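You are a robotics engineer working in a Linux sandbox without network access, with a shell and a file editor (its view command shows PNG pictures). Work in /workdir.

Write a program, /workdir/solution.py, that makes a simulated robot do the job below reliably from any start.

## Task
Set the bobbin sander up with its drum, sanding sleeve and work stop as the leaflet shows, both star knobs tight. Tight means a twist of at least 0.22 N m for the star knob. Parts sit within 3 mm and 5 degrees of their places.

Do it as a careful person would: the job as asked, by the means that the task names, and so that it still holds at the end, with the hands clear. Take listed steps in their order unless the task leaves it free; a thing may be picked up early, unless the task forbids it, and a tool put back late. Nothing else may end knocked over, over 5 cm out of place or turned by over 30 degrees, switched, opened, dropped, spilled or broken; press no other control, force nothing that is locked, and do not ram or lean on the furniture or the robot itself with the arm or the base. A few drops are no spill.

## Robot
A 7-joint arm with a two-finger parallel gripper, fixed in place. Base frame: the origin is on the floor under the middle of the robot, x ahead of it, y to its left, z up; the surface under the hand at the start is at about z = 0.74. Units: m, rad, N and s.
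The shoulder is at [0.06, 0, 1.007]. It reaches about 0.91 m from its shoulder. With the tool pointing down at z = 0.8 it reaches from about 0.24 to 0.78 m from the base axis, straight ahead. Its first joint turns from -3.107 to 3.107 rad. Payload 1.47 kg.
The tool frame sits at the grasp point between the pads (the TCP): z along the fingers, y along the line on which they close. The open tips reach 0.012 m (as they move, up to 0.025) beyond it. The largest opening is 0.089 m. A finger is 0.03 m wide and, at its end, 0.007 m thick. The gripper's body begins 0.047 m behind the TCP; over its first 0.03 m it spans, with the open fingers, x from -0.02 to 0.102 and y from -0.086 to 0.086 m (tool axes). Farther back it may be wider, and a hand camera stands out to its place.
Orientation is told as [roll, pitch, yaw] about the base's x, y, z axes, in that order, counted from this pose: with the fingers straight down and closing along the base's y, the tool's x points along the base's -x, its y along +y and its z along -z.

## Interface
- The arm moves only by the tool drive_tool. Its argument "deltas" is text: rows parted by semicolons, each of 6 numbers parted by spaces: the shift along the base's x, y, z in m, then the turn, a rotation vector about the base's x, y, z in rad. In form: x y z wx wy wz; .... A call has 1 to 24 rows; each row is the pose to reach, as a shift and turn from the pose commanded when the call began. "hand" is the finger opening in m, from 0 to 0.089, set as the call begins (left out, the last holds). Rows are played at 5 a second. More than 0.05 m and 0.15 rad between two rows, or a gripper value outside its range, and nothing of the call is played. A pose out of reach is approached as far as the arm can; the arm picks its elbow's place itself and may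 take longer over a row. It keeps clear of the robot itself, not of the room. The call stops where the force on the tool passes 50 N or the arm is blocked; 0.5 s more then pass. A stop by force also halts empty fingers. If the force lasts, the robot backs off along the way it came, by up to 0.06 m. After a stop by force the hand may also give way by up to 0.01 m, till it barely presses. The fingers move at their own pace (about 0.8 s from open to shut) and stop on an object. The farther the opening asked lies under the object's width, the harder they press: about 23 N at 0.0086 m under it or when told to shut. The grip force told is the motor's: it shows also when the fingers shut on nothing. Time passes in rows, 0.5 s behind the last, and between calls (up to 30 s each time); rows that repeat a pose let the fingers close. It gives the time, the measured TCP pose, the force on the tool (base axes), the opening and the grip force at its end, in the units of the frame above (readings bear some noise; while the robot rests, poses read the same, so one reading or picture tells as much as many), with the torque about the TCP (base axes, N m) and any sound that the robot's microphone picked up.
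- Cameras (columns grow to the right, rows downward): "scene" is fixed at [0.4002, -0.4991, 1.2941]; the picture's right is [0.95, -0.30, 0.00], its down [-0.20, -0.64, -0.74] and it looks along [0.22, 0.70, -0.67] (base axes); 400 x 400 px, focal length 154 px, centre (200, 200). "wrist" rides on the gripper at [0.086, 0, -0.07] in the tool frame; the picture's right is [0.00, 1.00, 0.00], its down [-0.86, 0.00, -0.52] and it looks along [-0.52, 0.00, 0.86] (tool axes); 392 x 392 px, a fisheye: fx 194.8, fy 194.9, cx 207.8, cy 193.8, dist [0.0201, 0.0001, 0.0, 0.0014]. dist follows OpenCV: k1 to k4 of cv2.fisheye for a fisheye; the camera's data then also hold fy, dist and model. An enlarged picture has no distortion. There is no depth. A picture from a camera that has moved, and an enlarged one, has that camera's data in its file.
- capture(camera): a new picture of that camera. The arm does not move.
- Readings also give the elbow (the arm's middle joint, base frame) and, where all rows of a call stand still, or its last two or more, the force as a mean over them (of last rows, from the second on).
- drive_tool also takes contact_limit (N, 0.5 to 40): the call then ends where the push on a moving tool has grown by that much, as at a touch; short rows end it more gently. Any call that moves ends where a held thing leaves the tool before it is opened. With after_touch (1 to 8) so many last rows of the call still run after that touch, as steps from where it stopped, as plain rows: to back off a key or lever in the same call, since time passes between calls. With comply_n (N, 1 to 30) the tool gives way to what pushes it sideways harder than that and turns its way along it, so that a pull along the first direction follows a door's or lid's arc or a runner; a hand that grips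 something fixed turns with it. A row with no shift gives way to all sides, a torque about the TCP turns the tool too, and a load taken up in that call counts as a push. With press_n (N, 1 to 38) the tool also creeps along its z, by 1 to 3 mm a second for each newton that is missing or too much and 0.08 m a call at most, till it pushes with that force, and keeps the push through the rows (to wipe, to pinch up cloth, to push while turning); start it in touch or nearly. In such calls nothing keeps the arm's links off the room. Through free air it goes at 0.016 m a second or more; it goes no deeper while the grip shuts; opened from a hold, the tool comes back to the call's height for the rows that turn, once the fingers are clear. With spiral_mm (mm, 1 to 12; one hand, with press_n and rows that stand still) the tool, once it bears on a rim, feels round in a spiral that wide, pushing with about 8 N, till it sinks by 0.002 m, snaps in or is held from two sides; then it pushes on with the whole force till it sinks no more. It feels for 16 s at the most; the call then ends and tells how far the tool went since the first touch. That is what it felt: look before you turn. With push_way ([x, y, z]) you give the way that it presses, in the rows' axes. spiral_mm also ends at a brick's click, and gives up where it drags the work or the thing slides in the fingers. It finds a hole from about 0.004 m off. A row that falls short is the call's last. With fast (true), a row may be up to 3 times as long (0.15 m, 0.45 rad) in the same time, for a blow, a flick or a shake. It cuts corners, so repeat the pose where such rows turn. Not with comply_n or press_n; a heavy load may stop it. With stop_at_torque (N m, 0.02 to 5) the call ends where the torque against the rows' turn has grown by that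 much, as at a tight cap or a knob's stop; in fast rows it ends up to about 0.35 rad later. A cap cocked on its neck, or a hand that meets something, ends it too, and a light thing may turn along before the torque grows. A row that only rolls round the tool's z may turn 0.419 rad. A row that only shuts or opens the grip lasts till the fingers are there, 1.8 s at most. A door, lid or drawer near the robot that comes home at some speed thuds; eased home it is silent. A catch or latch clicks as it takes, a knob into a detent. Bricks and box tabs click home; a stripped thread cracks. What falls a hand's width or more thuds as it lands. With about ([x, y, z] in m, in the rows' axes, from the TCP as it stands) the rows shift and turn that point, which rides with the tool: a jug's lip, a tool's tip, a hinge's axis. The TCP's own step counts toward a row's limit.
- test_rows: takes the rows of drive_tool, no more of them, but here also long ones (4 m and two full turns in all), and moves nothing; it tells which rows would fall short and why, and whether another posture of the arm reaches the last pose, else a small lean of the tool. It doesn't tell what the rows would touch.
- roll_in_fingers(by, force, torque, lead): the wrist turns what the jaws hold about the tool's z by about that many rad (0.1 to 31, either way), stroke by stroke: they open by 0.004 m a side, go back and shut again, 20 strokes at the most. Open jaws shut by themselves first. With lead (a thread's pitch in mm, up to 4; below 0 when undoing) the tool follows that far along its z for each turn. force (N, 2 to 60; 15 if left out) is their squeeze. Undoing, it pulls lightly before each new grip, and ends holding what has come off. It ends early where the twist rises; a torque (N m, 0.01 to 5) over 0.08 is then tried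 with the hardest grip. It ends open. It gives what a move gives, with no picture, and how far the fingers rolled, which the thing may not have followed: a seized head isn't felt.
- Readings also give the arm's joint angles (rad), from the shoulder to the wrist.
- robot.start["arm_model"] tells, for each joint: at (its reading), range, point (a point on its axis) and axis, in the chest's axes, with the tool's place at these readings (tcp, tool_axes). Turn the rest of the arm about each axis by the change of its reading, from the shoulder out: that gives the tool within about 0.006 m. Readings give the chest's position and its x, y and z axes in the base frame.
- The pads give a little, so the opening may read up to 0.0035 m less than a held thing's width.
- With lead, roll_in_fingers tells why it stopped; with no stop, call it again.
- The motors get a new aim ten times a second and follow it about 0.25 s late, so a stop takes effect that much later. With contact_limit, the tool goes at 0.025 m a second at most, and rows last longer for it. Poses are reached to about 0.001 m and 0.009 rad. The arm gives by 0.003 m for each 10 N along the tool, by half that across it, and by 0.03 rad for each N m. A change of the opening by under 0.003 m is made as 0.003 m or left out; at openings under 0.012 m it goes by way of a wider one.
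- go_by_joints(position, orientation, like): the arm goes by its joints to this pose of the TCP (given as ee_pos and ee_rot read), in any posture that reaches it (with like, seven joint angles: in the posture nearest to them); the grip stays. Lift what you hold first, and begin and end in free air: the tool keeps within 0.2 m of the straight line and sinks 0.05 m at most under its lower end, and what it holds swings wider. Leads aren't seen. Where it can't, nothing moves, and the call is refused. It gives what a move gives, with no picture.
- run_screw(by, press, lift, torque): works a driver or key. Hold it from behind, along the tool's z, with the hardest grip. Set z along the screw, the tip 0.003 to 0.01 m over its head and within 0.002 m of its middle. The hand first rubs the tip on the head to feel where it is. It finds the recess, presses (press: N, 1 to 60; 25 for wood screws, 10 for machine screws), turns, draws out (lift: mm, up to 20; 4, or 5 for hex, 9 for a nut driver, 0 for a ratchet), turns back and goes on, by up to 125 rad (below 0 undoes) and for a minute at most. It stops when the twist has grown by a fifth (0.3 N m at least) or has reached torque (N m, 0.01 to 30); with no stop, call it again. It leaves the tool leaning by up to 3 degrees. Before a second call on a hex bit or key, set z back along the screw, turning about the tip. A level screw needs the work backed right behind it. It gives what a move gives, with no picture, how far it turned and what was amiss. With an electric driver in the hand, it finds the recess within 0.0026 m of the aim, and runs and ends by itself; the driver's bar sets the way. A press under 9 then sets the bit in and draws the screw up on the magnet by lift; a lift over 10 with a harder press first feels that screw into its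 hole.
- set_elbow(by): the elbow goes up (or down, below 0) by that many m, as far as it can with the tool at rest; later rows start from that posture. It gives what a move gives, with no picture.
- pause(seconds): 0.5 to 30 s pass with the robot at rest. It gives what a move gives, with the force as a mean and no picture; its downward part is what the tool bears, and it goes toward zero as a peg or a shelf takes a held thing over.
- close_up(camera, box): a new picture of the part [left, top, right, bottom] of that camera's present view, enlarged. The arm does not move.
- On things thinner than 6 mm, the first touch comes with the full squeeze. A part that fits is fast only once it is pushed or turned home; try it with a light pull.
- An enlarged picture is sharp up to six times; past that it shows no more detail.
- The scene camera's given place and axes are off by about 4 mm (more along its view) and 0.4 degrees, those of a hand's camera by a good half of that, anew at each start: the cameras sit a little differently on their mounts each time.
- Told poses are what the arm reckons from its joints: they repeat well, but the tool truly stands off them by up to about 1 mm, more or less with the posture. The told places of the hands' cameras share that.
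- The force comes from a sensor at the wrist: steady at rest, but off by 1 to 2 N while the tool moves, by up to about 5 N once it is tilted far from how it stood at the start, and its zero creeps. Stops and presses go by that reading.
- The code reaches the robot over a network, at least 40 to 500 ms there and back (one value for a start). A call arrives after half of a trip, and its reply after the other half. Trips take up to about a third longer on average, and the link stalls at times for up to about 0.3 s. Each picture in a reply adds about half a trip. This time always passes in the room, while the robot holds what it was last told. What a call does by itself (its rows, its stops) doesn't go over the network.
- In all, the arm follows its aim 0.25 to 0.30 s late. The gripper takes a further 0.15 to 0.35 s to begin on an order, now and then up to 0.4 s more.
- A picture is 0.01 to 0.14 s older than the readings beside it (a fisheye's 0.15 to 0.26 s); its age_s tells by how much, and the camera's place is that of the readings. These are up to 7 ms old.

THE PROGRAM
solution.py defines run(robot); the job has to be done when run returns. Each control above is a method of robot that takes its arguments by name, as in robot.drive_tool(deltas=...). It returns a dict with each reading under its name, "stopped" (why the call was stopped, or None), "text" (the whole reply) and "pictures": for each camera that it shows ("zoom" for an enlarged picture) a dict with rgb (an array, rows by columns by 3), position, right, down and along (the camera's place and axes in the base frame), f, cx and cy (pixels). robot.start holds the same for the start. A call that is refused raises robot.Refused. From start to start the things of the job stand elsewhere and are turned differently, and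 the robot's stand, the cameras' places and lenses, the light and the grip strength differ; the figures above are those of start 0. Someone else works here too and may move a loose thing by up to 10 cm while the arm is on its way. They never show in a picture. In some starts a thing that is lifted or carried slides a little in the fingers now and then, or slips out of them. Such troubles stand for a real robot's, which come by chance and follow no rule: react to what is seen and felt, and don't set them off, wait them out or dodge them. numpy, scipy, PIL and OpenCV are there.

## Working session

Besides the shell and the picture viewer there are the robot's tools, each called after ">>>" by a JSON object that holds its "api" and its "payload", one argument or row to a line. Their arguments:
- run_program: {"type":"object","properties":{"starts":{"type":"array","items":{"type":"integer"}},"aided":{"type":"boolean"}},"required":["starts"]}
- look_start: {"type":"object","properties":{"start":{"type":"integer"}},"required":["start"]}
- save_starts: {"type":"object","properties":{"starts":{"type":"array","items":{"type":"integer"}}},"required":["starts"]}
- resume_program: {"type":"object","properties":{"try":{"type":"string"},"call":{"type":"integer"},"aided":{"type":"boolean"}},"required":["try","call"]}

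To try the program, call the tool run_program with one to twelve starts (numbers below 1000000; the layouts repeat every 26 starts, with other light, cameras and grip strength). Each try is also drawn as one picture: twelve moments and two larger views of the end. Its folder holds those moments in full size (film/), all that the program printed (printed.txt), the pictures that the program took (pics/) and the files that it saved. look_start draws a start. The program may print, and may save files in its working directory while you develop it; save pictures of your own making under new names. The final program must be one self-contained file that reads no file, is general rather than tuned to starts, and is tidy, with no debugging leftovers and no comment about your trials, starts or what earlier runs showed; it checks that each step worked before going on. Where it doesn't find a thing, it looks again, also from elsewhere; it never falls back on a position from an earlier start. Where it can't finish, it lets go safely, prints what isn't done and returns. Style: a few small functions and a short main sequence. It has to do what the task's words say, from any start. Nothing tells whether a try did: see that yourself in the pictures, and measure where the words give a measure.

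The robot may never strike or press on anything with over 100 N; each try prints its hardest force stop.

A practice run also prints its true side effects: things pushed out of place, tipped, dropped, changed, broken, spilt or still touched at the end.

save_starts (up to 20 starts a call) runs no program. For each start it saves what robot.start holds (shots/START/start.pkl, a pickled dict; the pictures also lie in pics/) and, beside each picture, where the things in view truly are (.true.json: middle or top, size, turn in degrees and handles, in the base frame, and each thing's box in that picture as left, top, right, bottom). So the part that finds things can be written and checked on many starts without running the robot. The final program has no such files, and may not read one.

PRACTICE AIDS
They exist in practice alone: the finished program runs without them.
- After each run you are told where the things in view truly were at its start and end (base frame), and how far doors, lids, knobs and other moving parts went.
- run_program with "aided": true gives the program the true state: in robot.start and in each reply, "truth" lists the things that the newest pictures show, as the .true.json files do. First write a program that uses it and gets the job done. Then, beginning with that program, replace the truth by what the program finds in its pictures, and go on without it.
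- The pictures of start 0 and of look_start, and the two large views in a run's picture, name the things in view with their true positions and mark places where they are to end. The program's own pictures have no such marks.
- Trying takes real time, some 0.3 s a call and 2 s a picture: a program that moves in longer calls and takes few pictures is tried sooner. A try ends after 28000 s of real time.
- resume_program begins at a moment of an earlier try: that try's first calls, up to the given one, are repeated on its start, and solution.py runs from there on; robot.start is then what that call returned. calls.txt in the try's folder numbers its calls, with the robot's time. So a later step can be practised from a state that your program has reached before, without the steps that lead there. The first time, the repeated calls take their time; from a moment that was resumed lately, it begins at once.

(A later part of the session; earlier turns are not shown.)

```bash
cd /workdir; cat dev/a_core.py dev/b_sander.py
```

```text
"""Sets up the bobbin sander in the leaflet's order, guided by the wrist camera and the force sensor.

The arm finds the sander and calibrates itself on the plate's corner screws. Each part is then found by its colour
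and outline, gripped, measured in the fingers, lowered over its post by feel and checked on its seat; the knobs are
screwed down to a set twist. After a mishap the step starts again from a fresh look.
"""
from collections import namedtuple
from contextlib import suppress
from functools import lru_cache
from itertools import product

import cv2
import numpy as np
from scipy.optimize import least_squares
from scipy.spatial.transform import Rotation

TABLE_Z = 0.74
SHOULDER = np.array([0.06, 0.0, 1.007])
DOWN = np.diag([-1.0, 1.0, -1.0])
UP = np.array([0.0, 0.0, 1.0])
OPEN = 0.089


class Trouble(Exception):
    """A step did not work out."""


# A picture that shows too little can also make the arithmetic on it fail.
MISHAPS = (Trouble, ValueError, IndexError, cv2.error)


# ---------------------------------------------------------------- geometry

def frame(position=(0, 0, 0), turn=(0, 0, 0)):
    """A pose as a 4 x 4 matrix, from a position and a rotation vector or matrix."""
    pose = np.eye(4)
    pose[:3, :3] = turn if np.ndim(turn) == 2 else Rotation.from_rotvec(turn).as_matrix()
    pose[:3, 3] = position
    return pose


def apply(pose, points):
    return np.asarray(points, float) @ pose[:3, :3].T + pose[:3, 3]


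def apply_all(poses, points):
    return np.einsum("kij,nj->kni", poses[:, :3, :3], points) + poses[:, None, :3, 3]


def inverse(pose):
    return np.linalg.inv(pose)


def shifted(pose, shift):
    return frame(shift) @ pose


def raised(pose, height):
    return shifted(pose, height * UP)


def nudged(pose, change):
    """A pose shifted and turned about its own origin by six numbers in the room's axes."""
    return frame(pose[:3, 3] + change[:3], Rotation.from_rotvec(change[3:]).as_matrix() @ pose[:3, :3])


def turn_between(start, goal):
    return Rotation.from_matrix(goal[:3, :3] @ start[:3, :3].T).as_rotvec()


def distance(one, other):
    return np.linalg.norm(one[:3, 3] - other[:3, 3])


def wrap(angle):
    return (angle + np.pi) % (2 * np.pi) - np.pi


def bearing(point):
    return np.arctan2(point[1] - SHOULDER[1], point[0] - SHOULDER[0])


def radius_of(points):
    """How far points lie from the upright axis through the shoulder."""
    return np.linalg.norm((points - SHOULDER)[..., :2], axis=-1)


def hand_pose(position, facing, lean=0.0, roll=0.0):
    """The tool pointing down with its camera on the side `facing`; the fingers lean to that side."""
    return frame(position, Rotation.from_euler("xyz", [roll, lean, facing + np.pi]).as_matrix() @ DOWN)


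def arm_terms(pose):
    """A hand's pose as the arm has it: radius, bearing, height, facing counted from the bearing, lean and roll."""
    roll, lean, yaw = Rotation.from_matrix(pose[:3, :3] @ DOWN).as_euler("xyz")
    angle = bearing(pose[:3, 3])
    return np.array([radius_of(pose[:3, 3]), angle, pose[2, 3], wrap(yaw + np.pi - angle), lean, roll])


def arm_pose(radius, angle, height, facing=0.0, lean=0.0, roll=0.0):
    position = (SHOULDER[0] + radius * np.cos(angle), SHOULDER[1] + radius * np.sin(angle), height)
    return hand_pose(position, angle + facing, lean, roll)


def circle(radius, z=0.0, count=48):
    angles = np.linspace(0, 2 * np.pi, count, endpoint=False)
    return np.c_[radius * np.cos(angles), radius * np.sin(angles), np.full(count, z)]


def grid(*axes):
    return np.stack(np.meshgrid(*axes, indexing="ij"), -1).reshape(-1, len(axes))


# ---------------------------------------------------------------- the hand's shape, in tool axes

def tip_reach(width):
    """How far the pads reach beyond the TCP; they swing forward on their links as they close."""
    return np.sqrt(0.055 ** 2 - (width / 2 - 0.009) ** 2) - 0.03


def hand_boxes(width):
    """The fingers and the gripper's body as boxes, each given by two corners."""
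    tip, half = tip_reach(width), width / 2
    finger = np.array([[[-0.016, half, tip - 0.041], [0.016, half + 0.007, tip]],
                       [[-0.009, half + 0.006, tip - 0.05], [0.009, half + 0.014, tip - 0.007]],
                       [[-0.014, half - 0.001, tip - 0.056], [0.014, half + 0.018, tip - 0.038]],
                       [[-0.014, 0.6 * half + 0.002, -0.06], [0.014, half + 0.018, tip - 0.056]],
                       [[-0.007, half, -0.085], [0.007, 0.06 + 0.3 * width, tip - 0.055]]])
    body = [[[-0.025, -0.053, -0.08], [0.025, 0.053, -0.047]], [[-0.036, -0.053, -0.15], [0.036, 0.053, -0.08]]]
    return np.concatenate([finger, np.sort(finger * (1, -1, 1), axis=1), body])


@lru_cache(maxsize=64)
def hand_points(*widths):
    """Points on the hand at these openings, on its camera and on the wrist behind it."""
    extras = [[[-0.053, -0.03, -0.12], [-0.03, 0.03, -0.082]], [[0.075, -0.018, -0.092], [0.108, 0.018, -0.057]],
              [[0.03, -0.012, -0.12], [0.08, 0.012, -0.085]], [[-0.042, -0.042, -0.26], [0.042, 0.042, -0.15]]]
    boxes = np.unique(np.concatenate([hand_boxes(width) for width in widths] + [extras]), axis=0)
    points = []
    for low, high in boxes:
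        spacing = 0.008 if high[2] > -0.1 else 0.02
        block = grid(*(np.linspace(a, b, int((b - a) / spacing) + 2) for a, b in zip(low, high)))
        points.append(block[np.any((block == low) | (block == high), axis=1)])
    return np.concatenate(points)


def joint_motions(model, reading):
    """For each joint, how a small turn of it shifts and turns all that lies beyond it, in the room's axes."""
    link, motions = frame(reading["chest position"]), []
    for point, axis, at, angle in zip(model["point"], model["axis"], model["at"], reading["joint angles"]):
        way = link[:3, :3] @ axis
        motions.append(np.r_[np.cross(apply(link, point), way), way])
        link = link @ frame(point, np.multiply(axis, angle - at)) @ inverse(frame(point))
    return np.array(motions)


def corrected(told, motions, zeros):
    """The true pose for one that the arm reckons from joints whose zeros are off."""
    return frame(*np.split(zeros @ motions, 2)) @ told


def wrist_of(pose, flipped=False):
    """Where the wrist joint lies: behind the flange and off the tool's axis, toward the shoulder unless flipped."""
    flange = apply(pose, (0, 0, -0.247))
    aside = np.cross(pose[:3, 2], np.cross(SHOULDER - flange, pose[:3, 2]))
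    return flange + (-0.076 if flipped else 0.076) * aside / np.linalg.norm(aside)


def arm_points(pose, points):
    """Where these points of the hand lie in the room, along with the underside of the wrist."""
    wrist = wrist_of(pose)
    return np.r_[apply(pose, points), wrist + circle(0.05, -0.035, 16), wrist + circle(0.025, -0.055, 8)]


def reach_margin(pose, flipped=False):
    """By how much the wrist stays short of the arm's full stretch."""
    return 0.6488 - np.linalg.norm(wrist_of(pose, flipped) - SHOULDER)


def body_margin(pose):
    """By how much the wrist stays clear of the robot's own body."""
    return radius_of(wrist_of(pose)) - 0.155


def swing_margin(pose):
    """By how much the tool's axis stays off the posture in which four joints line up and a loaded arm swings."""
    return radius_of(apply(pose, (0, 0, -0.785))) - 0.1


def within_reach(pose):
    """The pose, drawn toward the shoulder if it is out of reach, and away from it if it is too near."""
    outward = (pose[:3, 3] - SHOULDER) * (1, 1, 0)
    while reach_margin(pose) < 0.004:
        pose = shifted(pose, -0.003 * outward)
    while body_margin(pose) < 0:
        pose = shifted(pose, 0.01 * outward)
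    return pose


# ---------------------------------------------------------------- pictures

def lookup(image, pixels):
    """The values of an image at pixel positions of any shape; 0 outside it."""
    count = pixels.size // 2
    flat = np.zeros(((count // 4096 + 1) * 4096, 2), np.float32)
    flat[:count] = pixels.reshape(-1, 2) - 0.5
    values = cv2.remap(image, flat.reshape(-1, 4096, 2), None, cv2.INTER_LINEAR)
    return values.reshape(len(flat), -1)[:count].reshape(pixels.shape[:-1] + image.shape[2:])


class View:
    """A picture of the wrist camera, with the camera's and the hand's poses."""

    def __init__(self, picture, arm):
        self.rgb = picture["rgb"].astype(np.float32)
        axes = np.array([picture["right"], picture["down"], picture["along"]]).T
        self.told = frame(picture["position"], Rotation.from_matrix(axes).as_matrix())
        self.told_hand, self.motions, self.width = arm.told, arm.motions, arm.width
        self.correct(arm.errors)
        self.focal = np.array([picture["f"], picture.get("fy", picture["f"])])
        self.centre = np.array([picture["cx"], picture["cy"]])
        self.dist = picture["dist"] if picture.get("model") == "fisheye" else None

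    def correct(self, errors):
        """Allows for the errors of the joints' seven zeros and of the camera's mount."""
        self.hand = corrected(self.told_hand, self.motions, errors[:7])
        self.pose = corrected(self.told, self.motions, errors[:7]) @ frame(errors[7:10], errors[10:13])

    @property
    def eye(self):
        return self.pose[:3, 3]

    def project(self, points):
        local = (np.asarray(points, float) - self.eye) @ self.pose[:3, :3]
        if self.dist is None:
            return local[..., :2] / np.maximum(local[..., 2:], 1e-4) * self.focal + self.centre
        across = np.hypot(local[..., 0], local[..., 1]) + 1e-12
        angle = np.arctan2(across, local[..., 2])
        bent = angle * np.polyval([*self.dist[::-1], 1], angle ** 2)
        return local[..., :2] * (bent / across)[..., None] * self.focal + self.centre

    def sample(self, image, points):
        return lookup(image, self.project(points))

    def shows(self, points):
        """Which points lie in the picture and clear of the hand's outline."""
        pixels = self.project(points)
        clear = np.all((pixels > 3) & (pixels < len(self.rgb) - 3), axis=-1)
        if self.dist is not None:
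            clear &= np.linalg.norm(pixels - self.centre, axis=-1) < 1.05 * self.focal[0]
        eye = apply(inverse(self.hand), self.eye)
        rays = apply(inverse(self.hand), points) - eye + 1e-12
        for low, high in hand_boxes(self.width):
            near, far = (low - 0.001 - eye) / rays, (high + 0.001 - eye) / rays
            clear &= np.maximum(np.minimum(near, far).max(-1), 0) > np.maximum(near, far).min(-1)
        return clear


# ---------------------------------------------------------------- the arm

class Arm:
    """The robot's controls in terms of poses, with the newest readings. While it holds a part, `load` is that part
    and `hold` the hand's pose in the part's frame."""

    def __init__(self, robot):
        self.robot = robot
        self.errors = np.zeros(13)
        self.load = self.hold = self.wide = None
        self.asked = OPEN
        self.read(robot.start)

    def read(self, reading):
        self.reading, self.width = reading, reading["grip_width"]
        self.told = frame(reading["ee_pos"], Rotation.from_euler("xyz", reading["ee_rot"]).as_matrix() @ DOWN)
        self.motions = joint_motions(self.robot.start["arm_model"], reading)

    @property
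    def pose(self):
        return corrected(self.told, self.motions, self.errors[:7])

    @property
    def position(self):
        return self.pose[:3, 3]

    def ask(self, control, **arguments):
        try:
            return getattr(self.robot, control)(**arguments)
        except self.robot.Refused as refusal:
            raise Trouble(f"the robot refused a call: {refusal}")

    def call(self, control, **arguments):
        """Runs a control that gives readings; tells why it was stopped, or None."""
        self.read(self.ask(control, **arguments))
        stopped = self.reading["stopped"]
        if self.load and (self.width < self.asked + 0.0012 or "left the tool" in (stopped or "")):
            part, self.load = self.load, None
            raise Trouble(f"the {part.name} slipped out of the fingers")
        return stopped

    def drive(self, rows, **options):
        text = "; ".join(" ".join(f"{value:.5f}" for value in row) for row in rows)
        return self.call("drive_tool", deltas=text, **options)

    def follow(self, poses, step=0.035, **options):
        """Goes through these poses in straight lines; tells why it stopped short, or None."""
        path, last = [], self.pose
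        for pose in poses:
            way = np.r_[pose[:3, 3] - last[:3, 3], turn_between(last, pose)]
            count = int(max(np.linalg.norm(way[:3]) / step, np.linalg.norm(way[3:]) / 0.13)) + 1
            path += [nudged(last, way * (row + 1) / count) for row in range(count)]
            last = pose
        while path:
            here = self.pose
            rows = [np.r_[pose[:3, 3] - here[:3, 3], turn_between(here, pose)] for pose in path[:20]]
            stopped = self.drive(rows, **options)
            if stopped or distance(self.pose, path[len(rows) - 1]) > 0.01:
                return stopped or "it fell short"
            path = path[20:]

    def move(self, goal, **options):
        return self.follow([goal], **options)

    def go_home(self, angle):
        """Goes by the joints to a high pose at this bearing, in the arm's plain posture."""
        pose = arm_pose(0.42, angle, 1.1, lean=0.35)
        self.call("go_by_joints", position=pose[:3, 3].tolist(), like=[angle, -0.5, 0, 2.2, 0, 1.1, 0],
                  orientation=Rotation.from_matrix(pose[:3, :3] @ DOWN).as_euler("xyz").tolist())

    def set_fingers(self, width):
        self.load, self.asked = None, width
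        self.drive([np.zeros(6)] * 6, hand=width)

    def rest(self):
        """Waits until the arm has come to rest."""
        for _ in range(6):
            before = self.pose
            self.call("pause", seconds=0.5)
            if distance(before, self.pose) < 0.00025 and np.linalg.norm(turn_between(before, self.pose)) < 0.0025:
                break

    def look(self):
        self.rest()
        self.wide = View(self.ask("capture", camera="wrist")["pictures"]["wrist"], self)
        return self.wide

    def zoom(self, points):
        """An enlarged picture of what the last look showed around these points."""
        pixels = self.wide.project(points)
        middle, half = (pixels.min(0) + pixels.max(0)) / 2, np.maximum(np.ptp(pixels, axis=0) / 2 + 4, 50)
        box = np.clip(np.r_[middle - half, middle + half], 0, len(self.wide.rgb))
        picture = self.ask("close_up", camera="wrist", box=[int(round(edge)) for edge in box])
        return View(picture["pictures"]["zoom"], self)


# ---------------------------------------------------------------- colours

def table_colour(view):
    """The usual colour of the table top in this view: the most common one within the arm's reach."""
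    radius, angle = grid(np.arange(0.3, 0.75, 0.015), np.arange(-0.7, 1.4, 0.03)).T
    spots = np.c_[SHOULDER[0] + radius * np.cos(angle), radius * np.sin(angle), np.full(len(angle), TABLE_Z)]
    colours = view.sample(view.rgb, spots)
    colours = colours[colours.min(1) > 70]
    tint = np.log(colours[:, ::2] / colours[:, 1:2])
    votes = [np.sum(np.abs(tint - one).max(1) < 0.025) for one in tint[::8]]
    return np.median(colours[np.abs(tint - tint[::8][np.argmax(votes)]).max(1) < 0.035], axis=0)


def ramp(value, off, on):
    return np.clip((value - off) / (on - off), 0, 1)


def colour_map(view, table, colour):
    """How much each pixel looks like this colour, from 0 to 1, judged against the table's colour."""
    logs = np.log(cv2.GaussianBlur(view.rgb, (0, 0), 0.6) / table + 0.03).astype(np.float32)
    light, red, blue = np.exp(logs[..., 1]), logs[..., 0] - logs[..., 1], logs[..., 2] - logs[..., 1]
    if colour == "green":
        return ramp(red, -0.18, -0.3)
    if colour == "plate":
        return ramp(blue - red, 0.1, 0.18) * ramp(light, 0.25, 0.35) * ramp(red, -0.3, -0.2)
    if colour == "red":
        return ramp(red, 0.4, 0.6) * ramp(blue, -0.14, -0.06)
    if colour == "brown":
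        return ramp(red - blue, 0.14, 0.26) * ramp(light, 0.66, 0.52) * ramp(red, 0.7, 0.55)
    if colour == "wood":
        glare = ramp(view.rgb[..., 0], 245, 254)
        return ramp(red - blue + 0.1 * glare, 0.14, 0.26) * ramp(light, 0.22, 0.36) * ramp(red, 0.36, 0.28)
    if colour == "black":
        return ramp(light - 0.8 * np.clip(blue, 0, 0.2), 0.56, 0.42) * ramp(np.abs(red + 0.03), 0.24, 0.16)
    if colour == "steel":
        return ramp(blue - red, -0.02, 0.05) * ramp(light, 0.2, 0.3) * ramp(red, -0.28, -0.18)
    if colour == "paper":
        return ramp(blue - red, 0.05, 0.11) * ramp(light, 0.7, 0.9)
    return ramp(np.abs(blue - red + 0.03), 0.14, 0.1) * ramp(light, 0.5, 0.65) * ramp(np.abs(red), 0.16, 0.1)


# ---------------------------------------------------------------- the sander
# Its frame lies on the spindle's axis in the top of the plate, x to the back and y toward the stud.

PLATE_HEIGHT = 0.026
PLATE_HALF = np.array([0.11, 0.145])
PLATE = grid(*(np.linspace(-half, half, 9) for half in PLATE_HALF), [0.0])
SCREWS = grid([-0.098, 0.098], [-0.133, 0.133], [0.0])
HOLE_SPACING = 0.076
SPINDLE_TIP = np.array([0.0, 0.0, 0.101])
STUD_TIP = np.array([-HOLE_SPACING / 2, 0.1, 0.037])
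PIN_TIP = np.array([HOLE_SPACING / 2, 0.1, 0.016])


def spot_sander(view, table):
    """The rough pose of the sander from its green well and grey plate; None if it is not in view."""
    green, plate = colour_map(view, table, "green"), colour_map(view, table, "plate")
    spots = grid(np.arange(-0.1, 0.9, 0.004), np.arange(-0.6, 0.8, 0.004), [TABLE_Z + PLATE_HEIGHT])
    well = np.r_[circle(0.02, count=8), circle(0.04, count=16)]
    score = (view.sample(green, spots[:, None] + well).mean(1)
             * view.sample(plate, spots[:, None] + circle(0.055, count=16)).mean(1))
    if score.max() < 0.3:
        return None
    centre = spots[score > 0.9 * score.max()].mean(0)
    rim = np.r_[grid([-1, 1], np.linspace(-1, 1, 15), [0]), grid(np.linspace(-1, 1, 11), [-1, 1], [0])]

    def match(pose):
        inner, outer = (view.sample(plate, apply(pose, rim * np.r_[PLATE_HALF + gap, 0])).mean()
                        for gap in (-0.005, 0.008))
        return inner - outer

    return max((frame(centre, (bearing(centre) + yaw) * UP) for yaw in np.arange(-1.57, 1.57, 0.015)), key=match)


def find_screws(view, sander, reach=0.006):
    """The corner screws that the view shows near their expected places, as (screw, ray in camera axes)."""
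    cell = 0.0004
    steps = np.arange(-17, 18) * cell
    disc = ramp(np.hypot(*np.meshgrid(steps, steps)), 0.0036, 0.0048).astype(np.float32)
    half = 17 + int(reach / cell)
    steps = np.arange(-half, half + 1) * cell
    found = []
    for screw in SCREWS:
        patch = view.sample(view.rgb, apply(sander, screw + grid(steps, steps, [0.0]))).mean(1)
        score = cv2.matchTemplate(patch.reshape(len(steps), -1), disc, cv2.TM_CCOEFF_NORMED)
        i, j = np.unravel_index(score.argmax(), score.shape)
        if score[i, j] > 0.72 and 0 < min(i, j) and max(i, j) < len(score) - 1:
            peak = np.array([i + summit(*score[i - 1:i + 2, j]), j + summit(*score[i, j - 1:j + 2])])
            spot = apply(sander, screw + np.r_[(peak - len(score) // 2) * cell, 0])
            found.append((screw, apply(inverse(view.pose), spot)))
    return found


def summit(before, peak, after):
    """Where a parabola through three equally spaced values peaks, counted from the middle one."""
    return 0.5 * (before - after) / np.minimum(before - 2 * peak + after, -1e-9)


def screw_misses(camera, sander, screws):
    """By how many millimetres the camera's rays pass the screws."""
    misses = []
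    for screw, ray in screws:
        local = apply(inverse(camera) @ sander, screw)
        misses.extend(1000 * np.cross(local, ray / np.linalg.norm(ray)))
    return misses


def calibrate(views, table):
    """Fits the errors of the arm and its camera, and the sander's pose, to the screws in several views; None if too
    few are seen."""
    guesses = [guess for guess in (spot_sander(view, table) for view in views[::2]) if guess is not None]
    rough = max(guesses, key=lambda guess: sum(len(find_screws(view, guess, 0.014)) for view in views))
    usual = np.r_[[0.002] * 7, [0.003] * 3, [0.008] * 3]

    def adopt(x):
        for view in views:
            view.correct(x[:13])
        return nudged(rough, np.r_[x[13:15], 0, 0, 0, x[15]])

    def misses(x, sightings):
        sander = adopt(x)
        seen = [screw_misses(view.pose, sander, screws) for view, screws in zip(views, sightings)]
        return np.r_[np.concatenate(seen) / 0.3, x[:13] / usual]

    x = np.zeros(16)
    for reach in (0.014, 0.007, 0.004):
        sander = adopt(x)
        sightings = [find_screws(view, sander, reach) for view in views]
        if sum(len(screws) >= 2 for screws in sightings) < 4:
            return None
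        x = least_squares(misses, x, x_scale=0.001, loss="soft_l1", args=(sightings,)).x
    return x[:13], adopt(x)


def sander_in(view, sander):
    """The sander's pose as one view has it, which takes out the arm's own errors in this posture."""
    screws = find_screws(view, sander)

    def misses(x):
        return np.r_[np.array(screw_misses(view.pose, nudged(sander, np.r_[x[:3], 0, 0, x[3]]), screws)) / 0.2,
                     x / (0.001, 0.001, 0.0005, 0.004)]

    x = least_squares(misses, np.zeros(4), x_scale=0.001, loss="soft_l1").x
    return nudged(sander, np.r_[x[:3], 0, 0, x[3]])
```

```bash
cd /workdir; cat dev/c_parts.py dev/d_bench.py
```

```text
# ---------------------------------------------------------------- the parts
# A part's frame lies at its middle, with z up as it is fitted.

class Part:
    """A part's look: convex `pieces` give its outline, and `bores` are its holes, each by its two rims.
    It looks the same after a turn by `period` (0 if it is round); `tilts` are the ways it can lie."""

    def __init__(self, name, count, colour, pieces, bores, period=0, tilts=(0,)):
        self.name, self.count, self.colour, self.pieces, self.bores = name, count, colour, pieces, bores
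        self.period, self.tilts = period, tilts
        self.points = np.concatenate(pieces)
        self.half = np.abs(self.points).max(0)
        bulk = np.concatenate([self.points * (x, y, 1) for x, y in product((1, 0.66, 0.33, 0), (1, 0.5))])
        self.bulk = bulk[::len(bulk) // 400 * 2 + 1]


def turned(radius, half, chamfer):
    """The edges of a chamfered cylinder."""
    return np.concatenate([circle(radius - inset, side * (half - chamfer + inset), 72)
                           for inset in (0, chamfer) for side in (-1, 1)])


def bore(radius, half, x=0.0):
    return np.array([circle(radius, side * half) + (x, 0, 0) for side in (-1, 1)])


def star(scale, z):
    """The six-lobed outline of a knob's head."""
    points = circle(1.0, 0.0, 72)
    radius = 0.0186 + 0.0016 * np.cos(6 * np.arctan2(points[:, 1], points[:, 0]))
    return points * (scale * radius)[:, None] + z * UP


def oblong(half_x, half_y, z):
    corners = np.array([[-1, -1], [1, -1], [1, 1], [-1, 1]]) * (half_x, half_y)
    return np.c_[corners, np.full(4, z)]


WASHER = Part("washer", 2, "steel", [turned(0.0266, 0.003, 0.0004)], [bore(0.0068, 0.0026)])
RING = Part("throat ring", 1, "red", [turned(0.0458, 0.004, 0.0008)], [bore(0.029, 0.0032)])
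SUNK_RING = Part("throat ring", 1, "red", [circle(0.0467, 0.004)], RING.bores)
DRUM = Part("rubber drum", 1, "black", [turned(0.024, 0.045, 0.0015)], [bore(0.007, 0.0438)], 0, (0, np.pi / 2))
SLEEVE = Part("sanding sleeve", 1, "brown", [turned(0.027, 0.0448, 0.0)], [bore(0.025, 0.0448)], 0, (0, np.pi / 2))
KNOB = Part("star knob", 2, "black",
            [np.r_[star(0.91, 0.0135), star(1, 0.011), star(1, 0.002), star(0.88, -0.001)],
             np.r_[circle(0.0105, -0.0135), circle(0.0105, -0.001)]], [], np.pi / 3,
            (0, 1.1, np.pi / 2, np.pi))
STOP = Part("work stop", 1, "wood", [np.r_[oblong(0.07, 0.019, -0.011), oblong(0.07, 0.019, 0.011)]],
            [bore(0.0045, 0.011, side * HOLE_SPACING / 2) for side in (-1, 1)], np.pi, (0, np.pi / 2))


# ---------------------------------------------------------------- fitting a part to a picture

def along_polygon(view, pose, corners, spacing):
    """Points about `spacing` pixels apart on a closed polygon, and its outward normals in the picture."""
    closed = np.r_[corners, corners[:1]]
    run = np.r_[0, np.cumsum(np.linalg.norm(np.diff(view.project(apply(pose, closed)), axis=0), axis=1))]
    marks = np.linspace(0, run[-1], int(np.clip(run[-1] / spacing, 8, 160)), endpoint=False)
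    points, ahead = (np.stack([np.interp(at, run, axis) for axis in closed.T], 1) for at in (marks, marks + 0.2))
    way = view.project(apply(pose, ahead)) - view.project(apply(pose, points))
    return points, np.c_[way[:, 1], -way[:, 0]] / (np.linalg.norm(way, axis=1, keepdims=True) + 1e-12)


def depth_in(view, pose, shape, points):
    """How many pixels these points lie within the outline of a convex shape, both in a part's frame."""
    outline = cv2.convexHull(view.project(apply(pose, shape)).astype(np.float32))
    return np.array([cv2.pointPolygonTest(outline, tuple(pixel), True) for pixel in view.project(apply(pose, points))])


def contour(view, part, pose):
    """The edges that a part in this pose would show: points in its frame, and normals in the picture."""
    spacing = 2 if view.dist is not None else 4
    curves = []
    for piece in part.pieces:
        order = cv2.convexHull(view.project(apply(pose, piece)).astype(np.float32), returnPoints=False)[:, 0]
        points, normals = along_polygon(view, pose, piece[order], spacing)
        free = np.all([(depth_in(view, pose, other, points) < -1) | (other is piece) for other in part.pieces], axis=0)
        curves.append((points[free], normals[free]))
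    for rims in part.bores:
        near, far = rims if apply(inverse(pose), view.eye)[2] < 0 else rims[::-1]
        edges = [along_polygon(view, pose, rim, spacing) for rim in (near, far)]
        through = [depth_in(view, pose, other, points) > 0 for other, (points, _) in zip((far, near), edges)]
        if np.concatenate(through).mean() > 0.3:
            curves += [(points[free], normals[free]) for (points, normals), free in zip(edges, through)]
        elif apply(inverse(pose), view.eye)[2] / near[0, 2] > 1.5:
            curves.append(edges[0])
    points, normals = (np.concatenate(column) for column in zip(*curves))
    keep = view.shows(apply(pose, points))
    return points[keep], normals[keep]


def edge_strength(image, pixels, normals, stride):
    """The colour change across each point, relative to the brightness there."""
    outer, inner = (lookup(image, pixels + side * stride * normals) for side in (1, -1))
    return np.linalg.norm(outer - inner, axis=-1) / (np.linalg.norm(outer + inner, axis=-1) / 2 + 60)


def nearest_edges(image, pixels, normals, reach):
    """How far along each normal the clearest nearby edge lies, in pixels, and how clear it is from 0 to 1."""
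    offsets = np.arange(-reach - 0.5, reach + 0.6, 0.5)
    line = pixels[:, None] + normals[:, None] * offsets[:, None]
    slope = np.linalg.norm(lookup(image, line + normals[:, None]) - lookup(image, line - normals[:, None]), axis=-1)
    peaks = (slope[:, 1:-1] >= slope[:, :-2]) & (slope[:, 1:-1] > slope[:, 2:])
    merit = np.sqrt(slope[:, 1:-1]) * peaks * np.exp(-0.5 * (offsets[1:-1] / reach) ** 2)
    best, row = merit.argmax(1) + 1, np.arange(len(pixels))
    offset = offsets[best] + 0.5 * np.clip(summit(*(slope[row, best + k] for k in (-1, 0, 1))), -1, 1)
    clear = ramp(edge_strength(image, pixels + normals * offset[:, None], normals, 1.5), 0.03, 0.12)
    return offset, clear * peaks.any(1)


def best_match(view, part, poses):
    """Of several nearby poses, the one whose contour lies best on the picture's edges."""
    points, normals = contour(view, part, poses[len(poses) // 2])
    if len(points) < 10:
        return poses[len(poses) // 2]
    stride = 1.2 if view.dist is not None else 2.5
    image = cv2.GaussianBlur(view.rgb, (0, 0), 0.6 * stride)
    pixels = view.project(apply_all(poses, points))
    return poses[np.tanh(edge_strength(image, pixels, normals, stride) / 0.2).mean(1).argmax()]


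def refine(view, part, pose, doubt, anchor=None):
    """Fits a pose to the picture's edges. `doubt` tells how far it may be from `anchor`: three shifts and three
    turns in the room's axes. Gives the pose and the share of its contour that lies on edges."""
    anchor = pose if anchor is None else anchor
    image = cv2.GaussianBlur(view.rgb, (0, 0), 0.8)
    for reach in (3, 2, 2, 1.5) if view.dist is not None else (8, 6, 4, 3, 2):
        points, normals = contour(view, part, pose)
        if len(points) < 10:
            return pose, 0.0
        pixels = view.project(apply(pose, points))
        offset, clear = nearest_edges(image, pixels, normals, reach)
        slopes = np.stack([np.sum((view.project(apply(nudged(pose, 1e-5 * axis), points)) - pixels) * normals, 1)
                           for axis in np.eye(6)], 1) / 1e-5
        strayed = np.r_[pose[:3, 3] - anchor[:3, 3], turn_between(anchor, pose)]
        change = np.zeros(6)
        for _ in range(4):
            weight = 0.3 * clear / (1 + ((offset - slopes @ change) / (0.3 * reach)) ** 2)
            change = np.linalg.solve(slopes.T @ (slopes * weight[:, None]) + np.diag(np.power(doubt, -2.0)),
                                     slopes.T @ (weight * offset) - strayed / np.square(doubt))
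        pose = nudged(pose, change)
    return pose, float(np.mean(clear * (np.abs(offset - slopes @ change) < 0.6 * reach)))


# ---------------------------------------------------------------- finding things on the bench

CELL = 0.002
MAP_CORNER = np.array([-0.2, -0.7])
MAP_SHAPE = (850, 700)
SPOTS = grid(*(low + np.arange(0, count, 2) * CELL for low, count in zip(MAP_CORNER, MAP_SHAPE[::-1])), [TABLE_Z])
RACK_HEIGHT = 0.022
BOARD = ([oblong(0.078, 0.0875, 0.012)] + [circle(0.012) + (x, -0.0545, RACK_HEIGHT) for x in (-0.044, 0.044)]
         + [oblong(0.004, 0.042, RACK_HEIGHT) + (x, 0.042, 0) for x in (-0.024, 0.024)])
LEAFLET_SLOPE = np.array([0.186, 0.0, 0.265])
LEAFLET_HALF = np.array([0.0, 0.21, 0.0])
LOOSE = (RING, STOP, SLEEVE, DRUM, KNOB, WASHER)

Thing = namedtuple("Thing", "part pose")


def cells(points):
    """Where points lie on the maps of the bench, as pixel positions."""
    return (np.asarray(points)[..., :2] - MAP_CORNER) / CELL + 0.5


def paint(image, pixels, value):
    """Fills the convex outline of some pixel positions."""
    outline = cv2.convexHull(np.clip(pixels - 0.5, -5000, 5000).astype(np.float32))
    cv2.fillConvexPoly(image, np.round(outline).astype(np.int32), float(value))


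def table_top(views, table):
    """A map of the table top: the outline of the largest stretch of its colour."""
    seen = np.max([view.sample(colour_map(view, table, "table"), SPOTS) * view.shows(SPOTS) for view in views], 0)
    seen = cv2.erode((seen > 0.5).astype(np.uint8).reshape(-1, MAP_SHAPE[0] // 2), np.ones((5, 5), np.uint8))
    labels = cv2.connectedComponents(seen)[1].ravel()
    top = np.zeros(MAP_SHAPE, np.float32)
    paint(top, cells(SPOTS[labels == np.bincount(labels)[1:].argmax() + 1]), 1)
    return top


def leaflet_face(heights, sides):
    """Points on the leaflet, by shares of its slope and of its half width."""
    return grid(heights, sides) @ [LEAFLET_SLOPE, LEAFLET_HALF]


def find_leaflet(views, table, sander):
    """The pose of the middle of the leaflet's lower edge, which stands somewhere behind the sander."""
    heights, sides = np.linspace(0.04, 0.7, 10), np.linspace(-0.95, 0.95, 15)
    inner = np.r_[leaflet_face([0.03], sides), leaflet_face(heights, [-0.96, 0.96]), leaflet_face([0.2, 0.5], sides)]
    outer = np.r_[leaflet_face([-0.03, -0.1], sides), leaflet_face(heights, [-1.06, 1.06])]
    papers = [colour_map(view, table, "paper") for view in views]
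    for view, paper in zip(views, papers):
        paint(paper, view.project(apply(sander, PLATE)), 0)
    best = np.array([0.2, 0.0, 0.0])
    for spans in ((0.1, 0.2, 0.5), (0.02, 0.04, 0.1), (0.005, 0.01, 0.02)):
        tries = best + grid(*(np.linspace(-span, span, 13) for span in spans))
        poses = np.array([sander @ frame((x, y, -PLATE_HEIGHT), yaw * UP) for x, y, yaw in tries])
        score = sum(sign * view.sample(paper, apply_all(poses, points)).sum(1)
                    for view, paper in zip(views, papers) for sign, points in ((1, inner), (-1, outer)))
        best = tries[score.argmax()]
    return poses[score.argmax()]


def find_board(things):
    """The pose of the parts board, if the ring and the washers are seen at their places on it; else None."""
    rings, washers = ([pose[:2, 3] for part, pose in things if part is kind] for kind in (RING, WASHER))
    if len(rings) + len(washers) < 3:
        return None
    way = rings[0] - np.mean(washers, axis=0)
    if abs(np.hypot(*way) - 0.0975) > 0.008 or abs(np.hypot(*np.subtract(*washers)) - 0.088) > 0.008:
        return None
    return frame((*(rings[0] - 0.44 * way), TABLE_Z), np.arctan2(-way[0], way[1]) * UP)


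def rest_turns(part, tilt):
    """The ways in which a part can be turned when it rests on a level surface at this tilt."""
    span = part.period if tilt in (0, np.pi) else 2 * np.pi if part is KNOB else np.pi
    return [Rotation.from_euler("zyz", [part.period / 2 if tilt else 0, tilt, yaw]).as_matrix()
            for yaw in np.arange(0, max(span - 0.01, 0.01), 0.1 if part is STOP else 0.2)]


def on_plate(points):
    """Which of these middles of flat parts lie as high as on the sander's plate."""
    return points[..., 2] > TABLE_Z + PLATE_HEIGHT + 0.002


def outline_score(view, likeness, corners, camouflaged):
    """For each set of corners: the share of its outline that lies on an edge with the part's colour inside and
    another outside; the latter counts less where it is camouflaged, as steel is on the plate."""
    outmost = (view.project(corners) @ circle(1, count=16)[:, :2].T).argmax(1)
    starts = np.take_along_axis(corners, outmost[..., None], 1)
    marks = view.project(np.linspace(starts, np.roll(starts, -1, 1), 7, axis=2)[:, :, 1::2])
    sides = marks[:, :, -1] - marks[:, :, 0]
    lengths = np.linalg.norm(sides, axis=-1) + 1e-9
    stride = np.maximum(1.5, 0.003 * view.focal[0] / np.linalg.norm(corners[:, 0] - view.eye, axis=1))
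    normals = (sides[..., ::-1] * (1, -1) / lengths[..., None] * stride[:, None, None])[:, :, None]
    merit = lookup(likeness, marks - normals) * np.tanh(edge_strength(view.rgb, marks, normals, 1) / 0.12)
    merit *= 1 - lookup(likeness, marks + normals) * np.where(camouflaged, 0.25, 0.4)[:, None, None]
    return np.average(merit.mean(2), axis=1, weights=lengths)


def in_sight(view, points, slant=1.2):
    """Which points a wide view shows near and steeply enough for finding a part there."""
    rays = points - view.eye
    return view.shows(points) & (np.hypot(rays[..., 0], rays[..., 1]) < -slant * rays[..., 2])


def along_sight(view, pose, heights):
    """The poses that lie on one line of sight with this one, at the given heights."""
    ray = pose[:3, 3] - view.eye
    return np.array([shifted(pose, ray * (height - pose[2, 3]) / ray[2]) for height in heights])


def best_rest(view, likeness, part, tilt, supports):
    """The pose of a part resting at this tilt that suits the picture best, and its score."""
    blobs = np.zeros(likeness.shape, np.uint8)
    cv2.drawContours(blobs, cv2.findContours((likeness > 0.4).astype(np.uint8), cv2.RETR_EXTERNAL,
                                             cv2.CHAIN_APPROX_SIMPLE)[0], -1, 1, -1)
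    corners, turns = part.points[::max(1, len(part.points) // 50)], rest_turns(part, tilt)
    middles = supports - (part.points @ turns[0][2]).min() * UP
    middles = middles[view.sample(blobs, middles) > 0]
    middles = middles[in_sight(view, middles, 1.0 if tilt else 1.2)]
    best, found = 0.0, None
    for turn in turns:
        spots = middles[view.sample(blobs, middles[:, None] + 0.5 * corners[::3] @ turn.T).mean(1) > 0.8]
        if len(spots):
            scores = outline_score(view, likeness, spots[:, None] + corners @ turn.T, on_plate(spots) & (part is WASHER))
            if scores.max() > best:
                best, found = scores.max(), frame(spots[scores.argmax()], turn)
    return found, best


def resting_doubt(part, pose, height):
    """How unsure the pose of a resting part is: it may shift and turn on its surface."""
    return np.array([0.004, 0.004, height, 0.003, 0.003, 0.15 if part.period or abs(pose[2, 2]) < 0.95 else 1e-4])


def settle(view, part, pose):
    """Fits a resting part to a picture; a flat one may also lie on pegs or rails."""
    racked = part in (WASHER, RING) and not (view.dist is not None and on_plate(pose[:3, 3]))
    doubt = resting_doubt(part, pose, 0.004 if racked else 0.0005)
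    if racked and view.dist is not None:
        pose = refine(view, part, pose, doubt)[0]
        pose = best_match(view, part, along_sight(view, pose, TABLE_Z + np.arange(0.003, 0.034, 0.002)))
    if part is KNOB:
        pose = refine(view, part, pose, doubt)[0]
        fits = [refine(view, part, pose @ frame(turn=yaw * UP), doubt) for yaw in (-0.35, 0, 0.35)]
        return max(fits, key=lambda fit: fit[1])
    return refine(view, part, pose, doubt)


def likeliest(view, likeness, part, supports):
    """The likeliest pose of a part on one of these spots, standing rather than lying, and whether it is sure."""
    best, found, sure = 0.0, None, False
    for tilt in part.tilts:
        handicap = 0.1 if tilt else 0
        pose, score = best_rest(view, likeness, part, tilt, supports) if best < 1.75 else (None, 0)
        if score >= 0.5:
            pose, quality = settle(view, part, pose)
            L("    spot", part.name, pose[:3, 3], round(pose[2, 2], 2), round(score, 2), round(quality, 2))  #D
            if score + quality - handicap > best:
                best, found = score + quality - handicap, pose
                sure = bool(quality > 0.45 and score + quality > (1.4 if part is KNOB else 1.15))
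    return found, sure


def leaning(views, part, pose, lifts=(0,)):
    """The best fit to these pictures of a part that leans on something, and may lie higher by one of `lifts`."""
    fits = []
    for guess, turn in product(along_sight(views[0], pose, pose[2, 3] + np.array(lifts)),
                               np.r_[[(0, 0, 0)], circle(0.25, count=8)]):
        fit = nudged(guess, np.r_[0, 0, 0, turn]), 0
        for view in views:
            fit = refine(view, part, fit[0], np.array([0.008, 0.008, 0.008, 0.15, 0.15, 0.15]))
        fits.append(fit)
    return max(fits, key=lambda fit: fit[1])


class Bench:
    """What is known about the table and all that stands on it."""

    def __init__(self, table, sander, views):
        self.table, self.sander = table, sander
        self.top = table_top(views, table)
        self.leaflet = find_leaflet(views, table, sander)
        self.board = None
        self.loose, self.fitted, self.failed_grips = [], [], []

    def supports(self, part):
        """The spots on which a part may rest: on the plate, on the table or, if flat, on the parts board."""
        spots = SPOTS[lookup(self.top, cells(SPOTS)) > 0]
        under_plate = np.all(np.abs(apply(inverse(self.sander), spots)[:, :2]) < PLATE_HALF, axis=1)
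        levels = (0, RACK_HEIGHT) if part in (WASHER, RING) else (0,)
        return np.concatenate([spots[under_plate] + PLATE_HEIGHT * UP] + [spots[~under_plate] + z * UP for z in levels])

    def spot(self, view):
        """The loose parts that a wide view shows."""
        free = np.ones(view.rgb.shape[:2], np.float32)
        for side in np.arange(-1, 1, 0.1):
            paint(free, view.project(apply(self.leaflet, leaflet_face(np.linspace(0.03, 1, 9), [side, side + 0.1]))), 0)
        for part, pose in self.fitted:
            if part is not RING:
                paint(free, view.project(apply(pose, part.points)), 0)
        found = []
        for part in LOOSE:
            likeness, supports = colour_map(view, self.table, part.colour), self.supports(part)
            if part is STOP and self.board is not None:
                paint(likeness, view.project(apply(self.board, BOARD[0])), 0)
            missing, doubtful = self.left(part), 0
            while missing and doubtful < (3 if part is WASHER else 2):
                pose, sure = likeliest(view, likeness * free, part, supports)
                if pose is None:
                    break
                paint(free if sure else likeness, view.project(apply(pose, part.points)), 0)
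                found += [Thing(part, pose)] * sure
                missing, doubtful = missing - sure, doubtful + (not sure)
        return found

    def update(self, view):
        """Takes in what a wide view shows, and gives that; what it does not show is remembered."""
        seen = self.spot(view)
        board = find_board(seen)
        self.board = self.board if board is None else board
        unseen = [old for old in self.loose
                  if not any(new.part is old.part and distance(new.pose, old.pose) < 0.04 for new in seen)]
        known = seen + sorted(unseen, key=lambda thing: in_sight(view, thing.pose[:3, 3]))
        self.loose = [thing for part in LOOSE for thing in [one for one in known if one.part is part][:self.left(part)]]
        return seen

    def left(self, part):
        return part.count - sum(thing.part is part for thing in self.fitted)

    def forget(self, thing):
        self.loose = [other for other in self.loose if other.part is not thing.part
                      or distance(other.pose, thing.pose) > 0.03]

    def others(self, thing):
        """All parts but this one."""
        return [other for other in self.loose + self.fitted if distance(other.pose, thing.pose) > 0.015]

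    def clearance(self, things, floor=TABLE_Z):
        """A map of how far each spot of the surface at this height lies from its edge and from all that is on it."""
        bare = (np.abs(self.relief(things) - floor) < 0.002) & (self.top > 0)
        return CELL * cv2.distanceTransform(bare.astype(np.uint8), cv2.DIST_L2, 5)

    def relief(self, things):
        """A map of heights: the table, the sander, the leaflet, the parts board and these things."""
        posts = [circle(radius) + tip for radius, tip in ((0.0065, SPINDLE_TIP), (0.004, STUD_TIP), (0.004, PIN_TIP))]
        shapes = [apply(self.sander, points) for points in [PLATE] + posts]
        shapes += [apply(self.leaflet, leaflet_face([low, low + 0.05], [-1.04, 1.04])) for low in np.arange(0, 1, 0.05)]
        shapes += [apply(self.board, points) for points in BOARD if self.board is not None]
        shapes += [apply(pose, part.points) for part, pose in things]
        heights = np.full(MAP_SHAPE, TABLE_Z, np.float32)
        for points in sorted(shapes, key=lambda points: points[:, 2].max()):
            paint(heights, cells(points), points[:, 2].max())
        return heights
```

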